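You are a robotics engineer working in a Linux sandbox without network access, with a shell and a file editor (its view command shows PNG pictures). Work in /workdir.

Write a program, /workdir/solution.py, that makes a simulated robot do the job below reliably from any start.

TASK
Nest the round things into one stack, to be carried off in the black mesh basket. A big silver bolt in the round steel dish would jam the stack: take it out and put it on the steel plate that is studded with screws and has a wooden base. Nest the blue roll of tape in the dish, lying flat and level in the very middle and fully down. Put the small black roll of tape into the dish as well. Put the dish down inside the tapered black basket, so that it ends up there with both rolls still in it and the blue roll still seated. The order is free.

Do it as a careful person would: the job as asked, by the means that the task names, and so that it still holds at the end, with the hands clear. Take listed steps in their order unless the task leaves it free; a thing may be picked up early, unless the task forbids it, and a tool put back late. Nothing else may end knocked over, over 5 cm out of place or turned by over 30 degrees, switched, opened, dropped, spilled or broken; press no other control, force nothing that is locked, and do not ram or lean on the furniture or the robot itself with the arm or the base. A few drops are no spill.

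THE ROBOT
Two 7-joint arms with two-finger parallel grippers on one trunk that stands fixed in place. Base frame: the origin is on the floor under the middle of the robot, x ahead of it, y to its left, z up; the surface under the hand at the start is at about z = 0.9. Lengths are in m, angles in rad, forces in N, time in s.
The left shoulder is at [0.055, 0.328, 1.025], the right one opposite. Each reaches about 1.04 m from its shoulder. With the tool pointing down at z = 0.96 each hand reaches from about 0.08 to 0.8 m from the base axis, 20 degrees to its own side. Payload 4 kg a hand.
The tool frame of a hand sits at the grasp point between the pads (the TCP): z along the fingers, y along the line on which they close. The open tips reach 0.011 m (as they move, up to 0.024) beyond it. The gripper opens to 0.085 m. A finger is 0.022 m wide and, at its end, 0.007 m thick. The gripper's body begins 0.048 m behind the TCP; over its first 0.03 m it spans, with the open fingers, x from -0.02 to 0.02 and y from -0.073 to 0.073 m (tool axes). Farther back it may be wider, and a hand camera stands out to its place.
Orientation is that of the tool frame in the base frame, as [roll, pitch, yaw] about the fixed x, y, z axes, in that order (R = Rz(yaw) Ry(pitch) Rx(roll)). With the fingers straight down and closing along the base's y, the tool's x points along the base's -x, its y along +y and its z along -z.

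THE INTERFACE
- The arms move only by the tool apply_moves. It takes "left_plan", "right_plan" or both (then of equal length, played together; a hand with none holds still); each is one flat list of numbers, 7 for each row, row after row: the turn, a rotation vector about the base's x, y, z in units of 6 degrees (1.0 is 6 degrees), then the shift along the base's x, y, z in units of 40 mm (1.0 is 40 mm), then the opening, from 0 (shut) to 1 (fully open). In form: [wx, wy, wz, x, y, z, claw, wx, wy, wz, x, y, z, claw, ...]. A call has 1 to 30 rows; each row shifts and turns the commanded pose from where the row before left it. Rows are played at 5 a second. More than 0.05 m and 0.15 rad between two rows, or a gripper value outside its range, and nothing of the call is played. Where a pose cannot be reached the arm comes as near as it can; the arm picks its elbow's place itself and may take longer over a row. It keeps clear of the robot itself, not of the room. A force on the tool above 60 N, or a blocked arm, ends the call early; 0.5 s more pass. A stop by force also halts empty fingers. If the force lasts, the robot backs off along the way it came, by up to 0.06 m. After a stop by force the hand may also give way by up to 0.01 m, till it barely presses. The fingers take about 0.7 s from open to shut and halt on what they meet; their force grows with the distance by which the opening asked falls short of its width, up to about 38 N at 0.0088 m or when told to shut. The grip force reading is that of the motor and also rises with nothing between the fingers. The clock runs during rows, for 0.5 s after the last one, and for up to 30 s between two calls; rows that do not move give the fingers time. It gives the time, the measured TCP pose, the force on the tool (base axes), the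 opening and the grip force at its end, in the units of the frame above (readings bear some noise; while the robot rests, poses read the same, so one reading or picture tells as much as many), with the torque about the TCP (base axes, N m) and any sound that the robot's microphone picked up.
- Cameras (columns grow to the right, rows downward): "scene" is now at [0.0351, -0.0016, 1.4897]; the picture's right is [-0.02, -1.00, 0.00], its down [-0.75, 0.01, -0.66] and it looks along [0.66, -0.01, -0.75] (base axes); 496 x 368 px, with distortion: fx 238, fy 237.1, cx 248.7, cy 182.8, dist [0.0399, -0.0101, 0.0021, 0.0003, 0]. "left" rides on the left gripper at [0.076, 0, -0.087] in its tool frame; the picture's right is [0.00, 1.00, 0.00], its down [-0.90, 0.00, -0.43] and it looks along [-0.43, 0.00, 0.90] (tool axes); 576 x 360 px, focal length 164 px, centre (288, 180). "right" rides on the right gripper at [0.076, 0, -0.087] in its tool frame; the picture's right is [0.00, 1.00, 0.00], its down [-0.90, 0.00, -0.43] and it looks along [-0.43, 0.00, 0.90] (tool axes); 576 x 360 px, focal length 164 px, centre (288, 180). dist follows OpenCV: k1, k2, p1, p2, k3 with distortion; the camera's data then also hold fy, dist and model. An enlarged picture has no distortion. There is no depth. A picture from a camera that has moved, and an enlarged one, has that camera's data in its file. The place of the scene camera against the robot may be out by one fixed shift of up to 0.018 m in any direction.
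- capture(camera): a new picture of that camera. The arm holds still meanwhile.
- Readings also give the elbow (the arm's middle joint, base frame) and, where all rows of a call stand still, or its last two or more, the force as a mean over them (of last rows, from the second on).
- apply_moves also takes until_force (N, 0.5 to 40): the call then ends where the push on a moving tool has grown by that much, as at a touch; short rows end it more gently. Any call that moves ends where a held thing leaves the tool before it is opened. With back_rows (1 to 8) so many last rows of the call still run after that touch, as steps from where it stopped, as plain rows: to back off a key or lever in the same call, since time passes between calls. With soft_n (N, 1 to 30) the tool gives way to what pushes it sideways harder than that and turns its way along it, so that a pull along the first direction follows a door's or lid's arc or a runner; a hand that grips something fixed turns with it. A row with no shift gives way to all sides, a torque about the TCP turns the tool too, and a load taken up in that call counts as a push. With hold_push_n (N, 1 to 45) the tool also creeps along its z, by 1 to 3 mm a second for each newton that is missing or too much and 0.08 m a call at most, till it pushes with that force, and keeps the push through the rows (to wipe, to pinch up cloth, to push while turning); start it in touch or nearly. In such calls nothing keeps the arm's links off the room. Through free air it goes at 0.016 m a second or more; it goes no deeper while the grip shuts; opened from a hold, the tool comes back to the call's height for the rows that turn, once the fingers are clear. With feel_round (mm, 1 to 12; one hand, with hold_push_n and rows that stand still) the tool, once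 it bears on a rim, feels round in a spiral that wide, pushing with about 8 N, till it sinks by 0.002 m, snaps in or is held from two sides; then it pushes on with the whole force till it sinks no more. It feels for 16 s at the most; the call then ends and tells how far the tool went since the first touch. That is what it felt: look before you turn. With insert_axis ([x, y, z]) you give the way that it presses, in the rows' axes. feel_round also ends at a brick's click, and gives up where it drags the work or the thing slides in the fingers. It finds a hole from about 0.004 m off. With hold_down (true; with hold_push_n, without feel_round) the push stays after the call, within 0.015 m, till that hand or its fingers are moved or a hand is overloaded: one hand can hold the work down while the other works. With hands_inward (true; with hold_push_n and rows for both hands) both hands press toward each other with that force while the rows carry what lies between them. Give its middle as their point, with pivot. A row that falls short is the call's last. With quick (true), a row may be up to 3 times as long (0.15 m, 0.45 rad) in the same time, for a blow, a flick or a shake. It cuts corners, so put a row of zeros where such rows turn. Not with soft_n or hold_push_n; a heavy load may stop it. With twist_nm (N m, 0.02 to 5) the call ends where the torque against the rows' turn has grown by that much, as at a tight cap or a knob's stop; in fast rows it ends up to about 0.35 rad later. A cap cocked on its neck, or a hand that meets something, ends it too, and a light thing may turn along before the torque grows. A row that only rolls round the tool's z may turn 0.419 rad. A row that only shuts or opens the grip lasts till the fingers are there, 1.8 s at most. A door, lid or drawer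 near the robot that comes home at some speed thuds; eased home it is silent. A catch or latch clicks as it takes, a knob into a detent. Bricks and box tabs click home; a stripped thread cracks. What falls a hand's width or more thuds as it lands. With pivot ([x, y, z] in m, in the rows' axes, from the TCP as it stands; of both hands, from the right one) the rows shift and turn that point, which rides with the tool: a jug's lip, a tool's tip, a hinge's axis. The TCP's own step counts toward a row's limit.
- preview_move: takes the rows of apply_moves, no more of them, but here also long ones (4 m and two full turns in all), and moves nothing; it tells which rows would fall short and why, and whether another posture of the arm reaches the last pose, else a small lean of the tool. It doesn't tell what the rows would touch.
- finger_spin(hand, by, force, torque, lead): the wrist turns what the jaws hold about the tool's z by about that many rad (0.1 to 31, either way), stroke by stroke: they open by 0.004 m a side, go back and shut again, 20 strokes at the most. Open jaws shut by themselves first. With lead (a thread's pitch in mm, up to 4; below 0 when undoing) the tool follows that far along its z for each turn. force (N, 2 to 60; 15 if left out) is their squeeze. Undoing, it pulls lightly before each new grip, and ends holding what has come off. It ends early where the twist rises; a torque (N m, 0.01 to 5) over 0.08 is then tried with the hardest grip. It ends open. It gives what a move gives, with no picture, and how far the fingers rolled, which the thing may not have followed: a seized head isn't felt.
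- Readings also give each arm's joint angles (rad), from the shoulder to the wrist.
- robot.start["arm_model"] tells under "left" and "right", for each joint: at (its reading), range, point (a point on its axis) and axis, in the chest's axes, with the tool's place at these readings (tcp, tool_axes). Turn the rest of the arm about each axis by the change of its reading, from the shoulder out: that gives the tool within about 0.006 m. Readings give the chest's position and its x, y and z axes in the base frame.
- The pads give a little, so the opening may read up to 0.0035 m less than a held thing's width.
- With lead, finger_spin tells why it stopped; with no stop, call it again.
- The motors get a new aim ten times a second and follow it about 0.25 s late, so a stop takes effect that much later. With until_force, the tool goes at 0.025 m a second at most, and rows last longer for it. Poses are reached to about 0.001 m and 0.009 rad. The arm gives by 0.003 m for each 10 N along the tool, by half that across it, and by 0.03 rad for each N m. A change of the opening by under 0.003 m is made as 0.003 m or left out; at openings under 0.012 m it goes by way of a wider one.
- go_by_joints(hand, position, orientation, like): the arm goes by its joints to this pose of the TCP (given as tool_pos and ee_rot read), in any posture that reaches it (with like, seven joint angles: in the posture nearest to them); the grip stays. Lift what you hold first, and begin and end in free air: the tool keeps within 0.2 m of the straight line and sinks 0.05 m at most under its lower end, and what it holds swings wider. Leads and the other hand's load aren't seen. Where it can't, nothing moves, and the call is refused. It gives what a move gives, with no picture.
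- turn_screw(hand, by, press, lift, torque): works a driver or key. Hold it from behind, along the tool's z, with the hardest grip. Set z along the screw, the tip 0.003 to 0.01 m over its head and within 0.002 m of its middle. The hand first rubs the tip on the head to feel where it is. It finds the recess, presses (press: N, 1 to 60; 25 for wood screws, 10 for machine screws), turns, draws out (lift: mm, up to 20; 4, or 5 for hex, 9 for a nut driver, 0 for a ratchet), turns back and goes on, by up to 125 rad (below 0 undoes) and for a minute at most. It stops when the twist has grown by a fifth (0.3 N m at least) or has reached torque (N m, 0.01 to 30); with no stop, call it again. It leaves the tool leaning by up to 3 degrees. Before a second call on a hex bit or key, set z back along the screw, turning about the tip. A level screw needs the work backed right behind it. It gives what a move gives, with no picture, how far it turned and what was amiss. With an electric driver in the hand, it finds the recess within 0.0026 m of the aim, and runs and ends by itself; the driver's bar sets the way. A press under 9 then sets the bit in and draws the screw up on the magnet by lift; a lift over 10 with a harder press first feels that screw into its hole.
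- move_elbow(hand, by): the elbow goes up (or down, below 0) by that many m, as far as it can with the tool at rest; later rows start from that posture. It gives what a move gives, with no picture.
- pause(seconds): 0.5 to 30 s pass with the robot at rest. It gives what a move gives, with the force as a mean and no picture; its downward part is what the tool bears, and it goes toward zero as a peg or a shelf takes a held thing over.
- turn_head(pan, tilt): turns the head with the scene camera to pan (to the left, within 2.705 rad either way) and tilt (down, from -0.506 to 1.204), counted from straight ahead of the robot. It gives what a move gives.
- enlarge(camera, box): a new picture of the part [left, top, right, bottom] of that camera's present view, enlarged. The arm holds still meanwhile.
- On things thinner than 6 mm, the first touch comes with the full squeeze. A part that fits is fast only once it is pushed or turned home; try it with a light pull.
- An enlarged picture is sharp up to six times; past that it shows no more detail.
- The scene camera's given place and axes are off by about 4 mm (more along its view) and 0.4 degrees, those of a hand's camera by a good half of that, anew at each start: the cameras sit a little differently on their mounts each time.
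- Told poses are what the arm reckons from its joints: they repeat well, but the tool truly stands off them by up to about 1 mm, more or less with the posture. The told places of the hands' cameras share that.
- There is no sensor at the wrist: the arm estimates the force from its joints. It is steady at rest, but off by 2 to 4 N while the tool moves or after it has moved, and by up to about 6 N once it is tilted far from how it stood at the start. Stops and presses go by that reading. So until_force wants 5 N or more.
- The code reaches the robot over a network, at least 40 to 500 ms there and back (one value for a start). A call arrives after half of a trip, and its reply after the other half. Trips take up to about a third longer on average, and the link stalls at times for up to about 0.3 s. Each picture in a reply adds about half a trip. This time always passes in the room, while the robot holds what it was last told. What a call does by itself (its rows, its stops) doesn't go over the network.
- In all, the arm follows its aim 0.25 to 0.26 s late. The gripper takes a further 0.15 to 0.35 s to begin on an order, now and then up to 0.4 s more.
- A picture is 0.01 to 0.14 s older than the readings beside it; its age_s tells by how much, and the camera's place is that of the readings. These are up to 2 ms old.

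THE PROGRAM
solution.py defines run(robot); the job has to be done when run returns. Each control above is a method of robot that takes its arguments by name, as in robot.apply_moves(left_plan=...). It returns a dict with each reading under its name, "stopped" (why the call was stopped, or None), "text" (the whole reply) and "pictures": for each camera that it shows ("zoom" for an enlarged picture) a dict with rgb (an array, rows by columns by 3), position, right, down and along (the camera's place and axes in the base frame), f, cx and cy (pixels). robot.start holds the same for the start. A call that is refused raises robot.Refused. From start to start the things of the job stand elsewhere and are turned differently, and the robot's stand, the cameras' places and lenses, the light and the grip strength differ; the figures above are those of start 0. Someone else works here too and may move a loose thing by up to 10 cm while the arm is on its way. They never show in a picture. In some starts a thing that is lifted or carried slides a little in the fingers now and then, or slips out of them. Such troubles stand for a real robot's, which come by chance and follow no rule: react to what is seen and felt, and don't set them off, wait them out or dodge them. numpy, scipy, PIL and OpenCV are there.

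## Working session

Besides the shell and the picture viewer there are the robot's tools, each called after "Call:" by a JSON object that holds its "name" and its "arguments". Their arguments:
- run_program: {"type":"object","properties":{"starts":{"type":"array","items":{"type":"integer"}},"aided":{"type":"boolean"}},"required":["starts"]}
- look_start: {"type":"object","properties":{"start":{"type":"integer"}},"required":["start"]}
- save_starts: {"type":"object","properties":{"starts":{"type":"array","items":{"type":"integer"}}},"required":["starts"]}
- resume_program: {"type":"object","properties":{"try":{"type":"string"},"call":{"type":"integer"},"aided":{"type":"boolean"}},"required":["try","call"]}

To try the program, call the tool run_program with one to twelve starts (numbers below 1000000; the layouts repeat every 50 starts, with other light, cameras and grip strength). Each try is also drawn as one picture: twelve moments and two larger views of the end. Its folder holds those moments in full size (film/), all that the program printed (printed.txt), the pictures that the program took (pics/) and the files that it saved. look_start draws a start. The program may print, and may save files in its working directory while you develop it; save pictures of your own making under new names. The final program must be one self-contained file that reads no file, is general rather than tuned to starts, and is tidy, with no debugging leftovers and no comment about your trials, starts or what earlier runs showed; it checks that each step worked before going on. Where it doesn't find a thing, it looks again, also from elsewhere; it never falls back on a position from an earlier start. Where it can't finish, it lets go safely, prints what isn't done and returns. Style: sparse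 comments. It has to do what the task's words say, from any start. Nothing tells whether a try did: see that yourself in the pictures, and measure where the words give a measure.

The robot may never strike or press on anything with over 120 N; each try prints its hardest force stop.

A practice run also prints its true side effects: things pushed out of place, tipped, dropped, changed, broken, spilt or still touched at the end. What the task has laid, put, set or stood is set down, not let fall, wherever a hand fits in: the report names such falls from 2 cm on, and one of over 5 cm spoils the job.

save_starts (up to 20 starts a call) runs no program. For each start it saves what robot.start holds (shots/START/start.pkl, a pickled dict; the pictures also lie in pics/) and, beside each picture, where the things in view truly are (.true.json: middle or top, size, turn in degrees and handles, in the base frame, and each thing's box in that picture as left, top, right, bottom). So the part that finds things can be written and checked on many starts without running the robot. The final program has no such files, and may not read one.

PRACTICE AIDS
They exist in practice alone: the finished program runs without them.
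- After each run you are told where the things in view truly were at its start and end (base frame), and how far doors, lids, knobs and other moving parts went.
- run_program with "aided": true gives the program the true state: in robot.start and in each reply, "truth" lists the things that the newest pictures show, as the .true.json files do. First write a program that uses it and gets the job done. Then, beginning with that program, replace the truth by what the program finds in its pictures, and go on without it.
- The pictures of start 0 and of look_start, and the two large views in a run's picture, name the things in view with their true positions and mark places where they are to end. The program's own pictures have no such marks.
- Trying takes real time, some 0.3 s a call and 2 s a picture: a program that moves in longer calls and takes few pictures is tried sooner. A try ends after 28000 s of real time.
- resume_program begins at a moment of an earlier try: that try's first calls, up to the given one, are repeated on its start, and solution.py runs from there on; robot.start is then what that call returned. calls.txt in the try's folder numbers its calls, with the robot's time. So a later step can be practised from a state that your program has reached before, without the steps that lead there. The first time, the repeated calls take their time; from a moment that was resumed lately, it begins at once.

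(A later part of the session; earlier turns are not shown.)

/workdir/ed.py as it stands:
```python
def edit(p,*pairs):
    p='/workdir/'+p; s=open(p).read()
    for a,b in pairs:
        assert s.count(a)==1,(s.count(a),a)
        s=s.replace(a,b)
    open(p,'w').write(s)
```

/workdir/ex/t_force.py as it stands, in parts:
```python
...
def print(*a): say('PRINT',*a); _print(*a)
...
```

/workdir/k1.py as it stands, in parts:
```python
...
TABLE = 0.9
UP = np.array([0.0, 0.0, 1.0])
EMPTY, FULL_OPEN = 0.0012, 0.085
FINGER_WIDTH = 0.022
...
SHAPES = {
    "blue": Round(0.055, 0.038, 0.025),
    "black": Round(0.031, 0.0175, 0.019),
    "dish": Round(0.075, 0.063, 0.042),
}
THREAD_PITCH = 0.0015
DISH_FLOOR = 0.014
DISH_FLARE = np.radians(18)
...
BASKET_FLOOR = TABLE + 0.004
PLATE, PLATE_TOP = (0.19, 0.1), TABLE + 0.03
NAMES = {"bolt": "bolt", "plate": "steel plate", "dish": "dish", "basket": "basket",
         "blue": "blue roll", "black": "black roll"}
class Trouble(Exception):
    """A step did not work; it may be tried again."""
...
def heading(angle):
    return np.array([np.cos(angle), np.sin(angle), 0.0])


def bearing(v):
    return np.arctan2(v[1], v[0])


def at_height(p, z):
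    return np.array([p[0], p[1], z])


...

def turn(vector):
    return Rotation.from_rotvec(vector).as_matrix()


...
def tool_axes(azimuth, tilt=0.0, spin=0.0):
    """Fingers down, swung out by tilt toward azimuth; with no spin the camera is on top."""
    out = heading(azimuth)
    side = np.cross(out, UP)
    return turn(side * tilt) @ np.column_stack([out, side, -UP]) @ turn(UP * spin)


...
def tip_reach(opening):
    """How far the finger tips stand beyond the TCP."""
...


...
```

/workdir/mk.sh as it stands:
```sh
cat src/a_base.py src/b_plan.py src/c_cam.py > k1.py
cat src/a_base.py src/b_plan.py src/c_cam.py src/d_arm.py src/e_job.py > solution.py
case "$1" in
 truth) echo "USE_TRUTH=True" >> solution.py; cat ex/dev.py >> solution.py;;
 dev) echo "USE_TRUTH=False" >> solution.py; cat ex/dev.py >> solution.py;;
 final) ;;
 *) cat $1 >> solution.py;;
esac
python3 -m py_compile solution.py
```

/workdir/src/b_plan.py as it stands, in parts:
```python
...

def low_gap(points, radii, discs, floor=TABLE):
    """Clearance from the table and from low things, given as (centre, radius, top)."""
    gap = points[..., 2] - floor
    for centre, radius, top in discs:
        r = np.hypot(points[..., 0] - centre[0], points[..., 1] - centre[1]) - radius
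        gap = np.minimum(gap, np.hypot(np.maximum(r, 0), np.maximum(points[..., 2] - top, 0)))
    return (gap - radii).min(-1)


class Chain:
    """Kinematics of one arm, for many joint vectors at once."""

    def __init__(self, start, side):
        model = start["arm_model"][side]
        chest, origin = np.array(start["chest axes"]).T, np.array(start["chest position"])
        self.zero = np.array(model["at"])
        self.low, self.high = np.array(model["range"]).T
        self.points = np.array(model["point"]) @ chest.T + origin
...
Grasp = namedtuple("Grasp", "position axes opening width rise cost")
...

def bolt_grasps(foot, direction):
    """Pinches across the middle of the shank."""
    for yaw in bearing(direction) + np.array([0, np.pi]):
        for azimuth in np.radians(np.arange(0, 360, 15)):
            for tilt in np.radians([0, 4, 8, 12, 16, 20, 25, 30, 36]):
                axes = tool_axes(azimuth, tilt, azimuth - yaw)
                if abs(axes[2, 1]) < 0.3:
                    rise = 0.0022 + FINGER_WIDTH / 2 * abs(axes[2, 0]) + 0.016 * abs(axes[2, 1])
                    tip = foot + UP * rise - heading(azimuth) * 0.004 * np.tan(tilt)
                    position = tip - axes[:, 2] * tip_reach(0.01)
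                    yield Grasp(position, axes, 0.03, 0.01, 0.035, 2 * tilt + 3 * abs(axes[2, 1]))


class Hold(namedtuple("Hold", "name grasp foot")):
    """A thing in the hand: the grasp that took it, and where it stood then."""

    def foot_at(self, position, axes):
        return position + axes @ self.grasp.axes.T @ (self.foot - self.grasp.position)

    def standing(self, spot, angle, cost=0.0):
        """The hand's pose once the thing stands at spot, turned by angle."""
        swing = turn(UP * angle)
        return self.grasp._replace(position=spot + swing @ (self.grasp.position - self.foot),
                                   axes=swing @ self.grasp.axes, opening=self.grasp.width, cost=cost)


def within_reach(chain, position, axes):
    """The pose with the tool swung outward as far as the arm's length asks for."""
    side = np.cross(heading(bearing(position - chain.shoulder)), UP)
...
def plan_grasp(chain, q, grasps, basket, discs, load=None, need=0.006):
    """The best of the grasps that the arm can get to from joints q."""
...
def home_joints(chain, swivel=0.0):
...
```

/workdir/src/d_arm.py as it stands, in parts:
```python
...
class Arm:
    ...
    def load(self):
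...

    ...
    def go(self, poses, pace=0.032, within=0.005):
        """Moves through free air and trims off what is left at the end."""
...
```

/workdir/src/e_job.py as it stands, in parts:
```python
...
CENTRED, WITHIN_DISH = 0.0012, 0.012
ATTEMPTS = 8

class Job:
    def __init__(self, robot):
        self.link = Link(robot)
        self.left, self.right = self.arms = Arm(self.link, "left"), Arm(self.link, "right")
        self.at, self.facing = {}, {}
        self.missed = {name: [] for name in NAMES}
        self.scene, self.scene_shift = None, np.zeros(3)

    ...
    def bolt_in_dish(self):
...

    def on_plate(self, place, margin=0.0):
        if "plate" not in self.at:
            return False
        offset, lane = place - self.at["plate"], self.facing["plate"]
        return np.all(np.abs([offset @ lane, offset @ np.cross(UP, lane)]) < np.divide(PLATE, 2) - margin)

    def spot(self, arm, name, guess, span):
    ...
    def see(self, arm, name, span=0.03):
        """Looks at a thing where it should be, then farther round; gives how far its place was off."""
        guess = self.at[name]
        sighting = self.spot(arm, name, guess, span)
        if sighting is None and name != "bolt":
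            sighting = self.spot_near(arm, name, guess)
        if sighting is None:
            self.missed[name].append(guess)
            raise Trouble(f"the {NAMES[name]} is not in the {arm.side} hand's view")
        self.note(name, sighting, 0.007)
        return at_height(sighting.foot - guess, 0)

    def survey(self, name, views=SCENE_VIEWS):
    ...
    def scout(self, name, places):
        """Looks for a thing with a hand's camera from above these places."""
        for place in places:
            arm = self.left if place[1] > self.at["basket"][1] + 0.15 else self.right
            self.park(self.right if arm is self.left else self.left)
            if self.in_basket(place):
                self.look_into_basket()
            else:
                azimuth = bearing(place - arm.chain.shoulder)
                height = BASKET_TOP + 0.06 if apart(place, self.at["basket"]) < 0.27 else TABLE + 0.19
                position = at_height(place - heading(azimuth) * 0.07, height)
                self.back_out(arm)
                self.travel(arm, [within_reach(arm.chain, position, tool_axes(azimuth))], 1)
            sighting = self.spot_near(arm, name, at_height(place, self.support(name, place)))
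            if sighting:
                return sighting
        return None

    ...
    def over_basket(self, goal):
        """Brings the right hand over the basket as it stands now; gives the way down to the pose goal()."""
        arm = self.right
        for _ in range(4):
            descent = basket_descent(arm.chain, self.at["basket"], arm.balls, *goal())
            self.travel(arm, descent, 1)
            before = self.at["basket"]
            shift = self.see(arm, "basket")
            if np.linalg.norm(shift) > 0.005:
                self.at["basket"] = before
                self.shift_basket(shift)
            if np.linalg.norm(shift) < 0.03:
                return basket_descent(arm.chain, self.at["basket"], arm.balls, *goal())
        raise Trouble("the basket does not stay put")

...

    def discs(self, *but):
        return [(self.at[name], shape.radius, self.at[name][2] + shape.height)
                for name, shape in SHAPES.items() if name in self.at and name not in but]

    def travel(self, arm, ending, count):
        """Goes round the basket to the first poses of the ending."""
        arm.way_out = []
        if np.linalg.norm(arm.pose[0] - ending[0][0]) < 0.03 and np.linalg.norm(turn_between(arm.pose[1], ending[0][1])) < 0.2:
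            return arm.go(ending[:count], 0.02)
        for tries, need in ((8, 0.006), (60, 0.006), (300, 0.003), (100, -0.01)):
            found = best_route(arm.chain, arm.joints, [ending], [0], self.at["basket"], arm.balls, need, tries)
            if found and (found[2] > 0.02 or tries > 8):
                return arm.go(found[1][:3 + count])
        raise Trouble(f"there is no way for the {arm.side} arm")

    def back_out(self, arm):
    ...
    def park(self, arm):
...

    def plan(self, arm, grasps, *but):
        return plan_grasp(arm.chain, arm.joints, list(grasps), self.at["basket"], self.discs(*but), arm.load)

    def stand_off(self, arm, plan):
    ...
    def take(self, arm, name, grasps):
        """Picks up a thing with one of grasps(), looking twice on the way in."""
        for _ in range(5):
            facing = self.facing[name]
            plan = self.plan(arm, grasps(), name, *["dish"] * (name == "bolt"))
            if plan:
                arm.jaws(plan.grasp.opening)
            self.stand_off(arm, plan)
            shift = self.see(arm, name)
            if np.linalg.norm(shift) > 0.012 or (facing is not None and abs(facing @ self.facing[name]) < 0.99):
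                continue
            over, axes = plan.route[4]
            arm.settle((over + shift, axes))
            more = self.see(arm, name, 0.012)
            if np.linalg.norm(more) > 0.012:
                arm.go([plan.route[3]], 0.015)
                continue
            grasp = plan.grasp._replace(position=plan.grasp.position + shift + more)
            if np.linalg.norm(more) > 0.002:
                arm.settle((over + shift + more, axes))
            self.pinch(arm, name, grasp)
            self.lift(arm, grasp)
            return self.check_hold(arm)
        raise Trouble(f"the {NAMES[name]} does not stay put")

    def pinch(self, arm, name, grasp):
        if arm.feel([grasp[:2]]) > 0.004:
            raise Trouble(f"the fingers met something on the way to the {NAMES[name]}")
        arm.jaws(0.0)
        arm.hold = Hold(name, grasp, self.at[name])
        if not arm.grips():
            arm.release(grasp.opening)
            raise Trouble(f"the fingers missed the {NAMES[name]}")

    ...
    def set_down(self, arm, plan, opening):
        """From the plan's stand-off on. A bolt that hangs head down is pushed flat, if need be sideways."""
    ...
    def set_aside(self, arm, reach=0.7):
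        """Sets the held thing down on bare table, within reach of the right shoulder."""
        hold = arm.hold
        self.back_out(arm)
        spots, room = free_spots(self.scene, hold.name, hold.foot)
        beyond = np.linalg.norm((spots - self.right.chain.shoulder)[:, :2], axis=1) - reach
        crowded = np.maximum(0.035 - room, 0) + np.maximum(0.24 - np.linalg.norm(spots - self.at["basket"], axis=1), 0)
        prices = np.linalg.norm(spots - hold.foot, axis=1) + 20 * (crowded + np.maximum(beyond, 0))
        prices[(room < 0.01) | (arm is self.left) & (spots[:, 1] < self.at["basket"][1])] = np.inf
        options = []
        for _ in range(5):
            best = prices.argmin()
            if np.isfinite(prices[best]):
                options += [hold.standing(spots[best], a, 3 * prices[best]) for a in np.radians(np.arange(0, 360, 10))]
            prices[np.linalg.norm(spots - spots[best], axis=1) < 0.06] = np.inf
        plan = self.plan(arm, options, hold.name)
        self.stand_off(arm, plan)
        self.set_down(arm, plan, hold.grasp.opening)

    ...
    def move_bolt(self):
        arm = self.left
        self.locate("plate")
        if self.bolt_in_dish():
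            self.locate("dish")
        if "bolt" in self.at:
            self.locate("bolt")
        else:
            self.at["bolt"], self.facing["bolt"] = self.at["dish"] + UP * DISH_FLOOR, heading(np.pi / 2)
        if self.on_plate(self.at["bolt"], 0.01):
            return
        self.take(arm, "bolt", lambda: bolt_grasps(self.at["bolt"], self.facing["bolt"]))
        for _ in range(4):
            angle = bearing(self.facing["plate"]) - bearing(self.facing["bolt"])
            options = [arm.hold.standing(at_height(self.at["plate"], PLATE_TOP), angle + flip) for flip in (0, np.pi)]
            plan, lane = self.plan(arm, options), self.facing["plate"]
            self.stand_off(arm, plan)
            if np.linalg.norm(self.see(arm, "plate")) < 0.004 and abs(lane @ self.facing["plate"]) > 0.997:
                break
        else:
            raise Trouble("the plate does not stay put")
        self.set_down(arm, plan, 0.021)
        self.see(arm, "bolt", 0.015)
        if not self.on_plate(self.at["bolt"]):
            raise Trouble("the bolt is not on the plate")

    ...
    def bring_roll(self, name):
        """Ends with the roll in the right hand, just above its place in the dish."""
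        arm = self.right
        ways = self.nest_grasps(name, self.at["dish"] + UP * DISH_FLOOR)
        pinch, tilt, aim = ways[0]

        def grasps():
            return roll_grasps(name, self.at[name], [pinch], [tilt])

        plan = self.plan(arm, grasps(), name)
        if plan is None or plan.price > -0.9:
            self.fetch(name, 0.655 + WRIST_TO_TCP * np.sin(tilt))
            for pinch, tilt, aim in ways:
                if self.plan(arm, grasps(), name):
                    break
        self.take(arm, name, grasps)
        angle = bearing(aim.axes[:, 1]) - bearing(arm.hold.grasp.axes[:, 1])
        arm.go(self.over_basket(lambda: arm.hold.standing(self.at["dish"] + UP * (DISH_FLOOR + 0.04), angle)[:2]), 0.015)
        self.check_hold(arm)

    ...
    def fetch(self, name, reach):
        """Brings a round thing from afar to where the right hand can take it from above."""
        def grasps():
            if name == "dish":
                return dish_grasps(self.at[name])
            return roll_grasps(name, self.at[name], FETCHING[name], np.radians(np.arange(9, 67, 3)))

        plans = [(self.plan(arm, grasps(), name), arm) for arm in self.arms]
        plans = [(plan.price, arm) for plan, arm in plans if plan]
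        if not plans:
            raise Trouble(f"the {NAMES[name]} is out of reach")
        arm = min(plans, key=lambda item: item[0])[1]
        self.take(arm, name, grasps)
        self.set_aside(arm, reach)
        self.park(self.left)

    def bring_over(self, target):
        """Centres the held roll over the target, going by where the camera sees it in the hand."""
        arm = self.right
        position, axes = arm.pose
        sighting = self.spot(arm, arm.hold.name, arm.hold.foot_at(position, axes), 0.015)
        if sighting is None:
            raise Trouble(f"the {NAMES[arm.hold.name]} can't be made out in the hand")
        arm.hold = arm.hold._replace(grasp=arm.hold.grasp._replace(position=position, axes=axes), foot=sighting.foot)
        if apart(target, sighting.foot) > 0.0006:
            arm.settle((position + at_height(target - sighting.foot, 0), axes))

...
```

```bash
cd /workdir; grep -vE "basket S|plate S|dish S|check_hold" runs/024_start22/trace.txt | cut -c1-112 | awk '$1>424' | head -24; echo; grep -vE "basket S|plate S|dish S|check_hold" runs/024_start25/trace.txt | cut -c1-112 | awk '$1>56 && $1<125'; for s in 27 29; do echo; grep -vE "basket S|plate S|dish S|check_hold" runs/024_start$s/trace.txt | cut -c1-112 | grep -B4 -A4 "get there"; done
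```

```text
 425.8 STOP stopped in row 13 (right hand): the held thing left the tool; the commanded [0.3765, 0.5462, 1.1199]
 425.8 ['heard: thud']
 425.8 PRINT Setback: the right arm was stopped: stopped in row 13 (right hand): the held thing left the tool; t
 443.4 find 69 black H [ 0.4842 -0.0688  0.9131] 0.68 | err [ 0.2 -0.8 13.6] 180
 443.4 nest_grasps 0.0 tilt 6 az 4
 451.2 PRINT Setback: the right arm fell short of its aim
 470.7 find 74 black H [ 0.4829 -0.0689  0.905 ] 0.71 | err [-1.1 -0.9  5.5] 180
 470.7 nest_grasps 0.0 tilt 6 az 4
 476.3 STOP stopped in row 20 (right hand): the force on the tool passed its limit at 6 [0.4533, 0.0099, 1.071] 
 476.3 PRINT Setback: the right arm was stopped: stopped in row 20 (right hand): the force on the tool passed it
 496.1 find 79 black H [ 0.4829 -0.0691  0.9044] 0.71 | err [-1.1 -1.1  4.9] 180
 496.1 nest_grasps 0.0 tilt 6 az 4
 502.2 PRINT Setback: the right arm fell short of its aim
 522.3 find 84 black H [ 0.4827 -0.069   0.9044] 0.71 | err [-1.3 -1.   4.9] 180
 522.3 nest_grasps 0.0 tilt 6 az 4
 528.3 PRINT Setback: the right arm fell short of its aim
 548.5 find 89 black H [ 0.4828 -0.0689  0.9043] 0.71 | err [-1.2 -0.9  4.8] 180
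 548.5 nest_grasps 0.0 tilt 6 az 4
 554.7 PRINT Setback: the right arm fell short of its aim
 568.0 PRINT Not done: the black roll is not in the dish

  56.1 STOP stopped in row 13 (left hand): the held thing left the tool; the commanded  [0.3334, 0.1086, 1.0519]
  56.1 ['heard: thud']
  56.1 PRINT Setback: the left arm was stopped: stopped in row 13 (left hand): the held thing left the tool; the
  69.2 find 22 bolt H [0.3558 0.0435 0.9   ] 0.76 | err [-5.2  0.5  1. ] 60
  74.5 stand_off left az 0 tilt 0 o 0.030 price -1.23
  74.5 find 23 bolt H [0.3543 0.042  0.9   ] 0.72 | err [-6.7 -1.   1. ] 60
  77.1 find 24 bolt H [0.3535 0.0414 0.9   ] 0.65 | err [-7.5 -1.6  1. ] 60
  79.1 STOP stopped in row 6 (left hand): the force on the tool changed by as much as w [0.3543, 0.0415, 0.953] 
  79.1 feel left short 0.0263 F [ 1.6 -1.   2.1] o 0.0299
  79.1 PRINT Setback: the fingers met something on the way to the bolt
  92.2 find 30 bolt H [0.3557 0.0452 0.9   ] 0.72 | err [-5.3  2.2  1. ] 60
  95.9 stand_off left az 0 tilt 0 o 0.030 price -1.23
  95.9 find 31 bolt H [0.354  0.0422 0.9   ] 0.73 | err [-7.  -0.8  1. ] 60
  98.7 find 32 bolt H [0.3534 0.041  0.9   ] 0.64 | err [-7.6 -2.   1. ] 60
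 100.7 STOP stopped in row 5 (left hand): the force on the tool changed by as much as w [0.3537, 0.0421, 0.9534]
 100.7 feel left short 0.0267 F [ 1.6 -0.9  1.7] o 0.0299
 100.7 PRINT Setback: the fingers met something on the way to the bolt
 114.3 find 38 bolt H [0.3557 0.0448 0.9   ] 0.67 | err [-5.3  1.8  1. ] 60
 118.0 stand_off left az 0 tilt 0 o 0.030 price -1.23
 118.0 find 39 bolt H [0.354  0.0418 0.9   ] 0.72 | err [-7.  -1.2  1. ] 60
 122.4 find 40 bolt H [0.3535 0.0413 0.9   ] 0.66 | err [-7.5 -1.7  1. ] 60
 124.4 STOP stopped in row 6 (left hand): the force on the tool changed by as much as w [0.3536, 0.0421, 0.9536]
 124.4 feel left short 0.0269 F [0.  0.3 2. ] o 0.0299
 124.4 PRINT Setback: the fingers met something on the way to the bolt

 223.9 stand_off right az 56 tilt 3 o 0.038 price -1.27
 223.9 find 33 blue H [0.6016 0.0595 0.9008] 0.78 | err [ 1.6 -0.5  1.3] 0
 227.2 find 34 blue H None None | err [0.639, 0.129, 0.912] 0
 227.2 find 35 blue H [0.6402 0.1281 0.9002] 0.8 | err [ 1.2 -0.9  0.7] 0
 231.2 PRINT Setback: the right arm can't get there
 242.3 find 38 blue S [0.6376 0.1271 0.9   ] 0.84 | err [-1.4 -1.9  0.5] 0
 242.3 nest_grasps -0.046 tilt 3 az -36
 250.3 stand_off left az -16 tilt 9 o 0.044 price -1.22
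 250.3 find 40 blue H [0.6397 0.1298 0.8997] 0.79 | err [0.7 0.8 0.2] 0

 196.9 stand_off right az 56 tilt 3 o 0.038 price -1.27
 196.9 find 34 blue H [0.5961 0.0674 0.8999] 0.8 | err [1.1 0.4 0.4] 0
 201.2 find 35 blue H None None | err [0.654, 0.088, 0.912] 0
 201.2 find 36 blue H [0.6541 0.0878 0.9004] 0.86 | err [ 0.1 -0.2  0.9] 0
 203.9 PRINT Setback: the right arm can't get there
 214.3 find 39 blue S [0.6479 0.0832 0.9   ] 0.83 | err [-6.1 -4.8  0.5] 0
 214.3 nest_grasps -0.046 tilt 3 az -16
 223.8 stand_off right az 84 tilt 3 o 0.038 price -0.91
 223.8 find 41 blue H [0.6547 0.0881 0.9001] 0.79 | err [0.7 0.1 0.6] 0
```

```bash
cd /workdir; python3 - <<'EOF'
from ed import edit
edit('src/a_base.py',('PLATE, PLATE_TOP = (0.19, 0.1), TABLE + 0.03\n','PLATE, PLATE_BASE, PLATE_TOP = np.array([0.19, 0.1]), np.array([0.22, 0.13]), TABLE + 0.03\n'),
('THREAD_PITCH = 0.0015\n','BOLT_WIDTH, BOLT_LENGTH, THREAD_PITCH = 0.01, 0.058, 0.0015\n'),
('''def turn(vector):''','''def beyond(points, centre, lane, size):
    """How far points lie outside a level rectangle, along and across its lane."""
    return abs((points - centre) @ np.column_stack([lane, np.cross(UP, lane)])) - size / 2


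def turn(vector):'''))
s=open('src/b_plan.py').read()
i=s.index('def low_gap'); j=s.index('class Chain')
s=s[:i]+'''def low_gap(points, radii, blocks, floor=TABLE):
    """Clearance from the table and from the low things on it."""
    gap = points[..., 2] - floor
    for centre, lane, size, radius, top in blocks:
        r = np.linalg.norm(np.maximum(beyond(points, centre, lane, size), 0), axis=-1) - radius
        gap = np.minimum(gap, np.hypot(np.maximum(r, 0), np.maximum(points[..., 2] - top, 0)))
    return (gap - radii).min(-1)


'''+s[j:]
s=s.replace('discs','blocks')
s=s.replace('''def low_gap(''','''# A rectangle, grown all round by the radius.
Block = namedtuple("Block", "centre lane size radius top")


def low_gap(''',1)
i=s.index('def bolt_grasps'); j=s.index('class Hold')
s=s[:i]+'''def bolt_grasps(foot, direction):
    """Pinches across the middle of the shank or, for a bolt that lies close by something, from end to end."""
    pinches = [(0.0, 0.0, 0.03, BOLT_WIDTH, 0.0), (0.0, 0.0, 0.018, BOLT_WIDTH, 0.6)]
    pinches += [(np.pi / 2, aside, FULL_OPEN, BOLT_LENGTH, 1 + 60 * abs(aside)) for aside in (0, -0.005, 0.005, -0.009, 0.009)]
    leans = [(0.0, 0.0), *product(np.radians(np.arange(0, 360, 15)), np.radians([4, 8, 12, 16, 20, 25, 30, 36]))]
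    for (yaw, aside, opening, width, cost), flip, (azimuth, tilt) in product(pinches, (0, np.pi), leans):
        axes = tool_axes(azimuth, tilt, azimuth - bearing(direction) - yaw - flip)
        slant = abs(axes[2, 1])
        if slant < 0.3 and slant * width < 0.004:
            rise = 0.0022 + FINGER_WIDTH / 2 * abs(axes[2, 0]) + (width / 2 + 0.011) * slant
            tip = foot + UP * rise + np.cross(UP, direction) * aside - heading(azimuth) * 0.004 * np.tan(tilt)
            yield Grasp(tip - axes[:, 2] * tip_reach(width), axes, opening, width, 0.035, cost + 2 * tilt + 3 * slant)


def finger_tips(grasp):
    middle = grasp.position + grasp.axes[:, 2] * tip_reach(grasp.opening)
    return middle + np.outer([-0.5, 0.5], grasp.axes[:, 1] * grasp.opening)


def shunning(grasp, bumps):
    """The grasp, dearer the more its fingers come down where they have met something before."""
    for tips in bumps:
        nearest = np.linalg.norm(finger_tips(grasp)[:, None, :2] - tips[:, :2], axis=2).min(1)
        grasp = grasp._replace(cost=grasp.cost + np.exp(-nearest / 0.01).sum())
    return grasp


'''+s[j:]
open('src/b_plan.py','w').write(s)
edit('src/e_job.py',
('ATTEMPTS = 8','ATTEMPTS = 10'),
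('''        self.missed = {''','''        self.bumps = []
        self.missed = {'''),
('''        if "plate" not in self.at:
            return False
        offset, lane = place - self.at["plate"], self.facing["plate"]
        return np.all(np.abs([offset @ lane, offset @ np.cross(UP, lane)]) < np.divide(PLATE, 2) - margin)
''','''        return "plate" in self.at and beyond(place, self.at["plate"], self.facing["plate"], PLATE).max() < -margin
'''),
('''        return at_height(sighting.foot - guess, 0)
''','''        return self.at[name] - guess
'''),
('''            self.park(self.right if arm is self.left else self.left)
''',''),
('''                self.back_out(arm)
                self.travel(arm, [within_reach''','''                self.make_way(arm)
                self.back_out(arm)
                self.travel(arm, [within_reach'''),
('''        arm = self.right
        for _ in range(4):
            descent =''','''        arm = self.right
        self.make_way(arm)
        for _ in range(4):
            descent ='''),
('''    def discs(self, *but):
        return [(self.at[name], shape.radius, self.at[name][2] + shape.height)
                for name, shape in SHAPES.items() if name in self.at and name not in but]
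''','''    def blocks(self, *but):
        blocks = [Block(self.at[name], heading(0), np.zeros(2), shape.radius, self.at[name][2] + shape.height)
                  for name, shape in SHAPES.items() if name in self.at and name not in but]
        if "plate" not in but:
            blocks.append(Block(self.at["plate"], self.facing["plate"], PLATE_BASE - 0.008, 0.0, PLATE_TOP))
        return blocks
'''),
('''    def plan(self, arm, grasps, *but):
        return plan_grasp(arm.chain, arm.joints, list(grasps), self.at["basket"], self.discs(*but), arm.load)
''','''    def make_way(self, arm):
        self.park(self.right if arm is self.left else self.left)

    def plan(self, arm, grasps, name):
        """A grasp for the named thing, or a set-down on it."""
        but = {name, "dish"} if name == "bolt" and self.bolt_in_dish() else {name}
        if self.on_plate(self.at[name]):
            but.add("plate")
        grasps = [shunning(grasp, self.bumps) for grasp in grasps]
        return plan_grasp(arm.chain, arm.joints, grasps, self.at["basket"], self.blocks(*but), arm.load)
'''),
('''        arm.way_out = []
        arm.go(plan.route[:4])''','''        self.make_way(arm)
        arm.way_out = []
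        arm.go(plan.route[:4])'''),
('''plan = self.plan(arm, grasps(), name, *["dish"] * (name == "bolt"))''','plan = self.plan(arm, grasps(), name)'),
('''            raise Trouble(f"the fingers met something''','''            self.bumps.append(finger_tips(grasp))
            raise Trouble(f"the fingers met something'''),
('''        beyond = np.linalg.norm((spots - self.right.chain.shoulder)[:, :2], axis=1) - reach
''','''        too_far = np.maximum(np.linalg.norm((spots - self.right.chain.shoulder)[:, :2], axis=1) - reach, 0)
'''),
('(crowded + np.maximum(beyond, 0))','(crowded + too_far)'),
('plan, lane = self.plan(arm, options), self.facing["plate"]','plan, lane = self.plan(arm, options, "plate"), self.facing["plate"]'),
('self.set_down(arm, plan, 0.021)','self.set_down(arm, plan, arm.hold.grasp.width + 0.011)'),
('''            return
        self.take(arm, "bolt",''','''            return
        if self.on_plate(self.at["bolt"], -0.05):
            self.see(arm, "plate")
        self.take(arm, "bolt",'''),
('''        self.park(self.left)

    def bring_over''','''
    def bring_over'''),
)
EOF
grep -n "def see" -A14 src/e_job.py; grep -n "def fetch" -A18 src/e_job.py | tail -6; sh mk.sh dev
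cat > t9.py <<'EOF'
from k1 import *
import pickle,time
st=pickle.load(open('shots/25/start.pkl','rb')); c=Chain(st,'left')
B=[Block(np.array([.26,.119,.9]),heading(np.radians(123)),PLATE_BASE-.008,0.,PLATE_TOP)]
for d in (0,.004,.008,.012,.016,.022):
    t=time.time(); f=np.array([.3535,.0414,.9])-heading(np.radians(123))*d
    p=plan_grasp(c,home_joints(c),list(bolt_grasps(f,heading(np.radians(34)))),np.array([.637,-.209,.9]),B)
    print(d,beyond(f,*B[0][:2],PLATE_BASE).round(4),p and (p.grasp.opening,round(p.grasp.cost,2),round(p.price,2),(finger_tips(p.grasp).mean(0)-f).round(4)),round(time.time()-t,1))
EOF
python3 t9.py
```

```text
58:    def see(self, arm, name, span=0.03):
59-        """Looks at a thing where it should be, then farther round; gives how far its place was off."""
60-        guess = self.at[name]
61-        sighting = self.spot(arm, name, guess, span)
62-        if sighting is None and name != "bolt":
63-            sighting = self.spot_near(arm, name, guess)
64-        if sighting is None:
65-            self.missed[name].append(guess)
66-            raise Trouble(f"the {NAMES[name]} is not in the {arm.side} hand's view")
67-        self.note(name, sighting, 0.007)
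68-        return self.at[name] - guess
69-
70-    def survey(self, name, views=SCENE_VIEWS):
71-        """Looks for a thing with the head's camera while the arms stand aside."""
72-        for arm in self.arms:
473-        self.set_aside(arm, reach)
474-
475-    def bring_over(self, target):
476-        """Centres the held roll over the target, going by where the camera sees it in the hand."""
477-        arm = self.right
478-        position, axes = arm.pose
0 [ 0.006  -0.0288] (0.085, np.float64(1.54), np.float64(0.88), array([ 0.005 , -0.0075,  0.0107])) 0.2
0.004 [ 0.01   -0.0288] (0.085, np.float64(1.3), np.float64(0.64), array([ 0.0028, -0.0041,  0.0107])) 0.3
0.008 [ 0.014  -0.0288] (0.085, np.float64(1.0), np.float64(0.37), array([0.    , 0.    , 0.0107])) 0.3
0.012 [ 0.018  -0.0288] (0.085, np.float64(1.0), np.float64(0.25), array([0.    , 0.    , 0.0107])) 0.2
0.016 [ 0.022  -0.0288] (0.085, np.float64(1.0), np.float64(0.13), array([0.    , 0.    , 0.0107])) 0.2
0.022 [ 0.028  -0.0288] (0.085, np.float64(1.0), np.float64(-0.05), array([0.    , 0.    , 0.0107])) 0.3
```

```bash
cd /workdir && ls && wc -l src/*.py solution.py && cat mk.sh
```

```text
__pycache__
ed.py
ex
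fb.py
fg.py
k0.py
k1.py
lg.py
lg2.py
mk.sh
mont.py
ov.py
ov2.py
pics
prof.py
runs
shots
solution.py
src
start0
t3.py
t4.py
t5.py
t6.py
t7.py
t8.py
t9.py
t_map.py
t_plan.py
t_plan2.py
tab.py
v
vf.py
vq.py
vr.py
vs.py
vt.py
    93 src/a_base.py
   373 src/b_plan.py
   219 src/c_cam.py
   156 src/d_arm.py
   606 src/e_job.py
  1500 solution.py
  2947 total
cat src/a_base.py src/b_plan.py src/c_cam.py > k1.py
cat src/a_base.py src/b_plan.py src/c_cam.py src/d_arm.py src/e_job.py > solution.py
case "$1" in
 truth) echo "USE_TRUTH=True" >> solution.py; cat ex/dev.py >> solution.py;;
 dev) echo "USE_TRUTH=False" >> solution.py; cat ex/dev.py >> solution.py;;
 final) ;;
 *) cat $1 >> solution.py;;
esac
python3 -m py_compile solution.py
```

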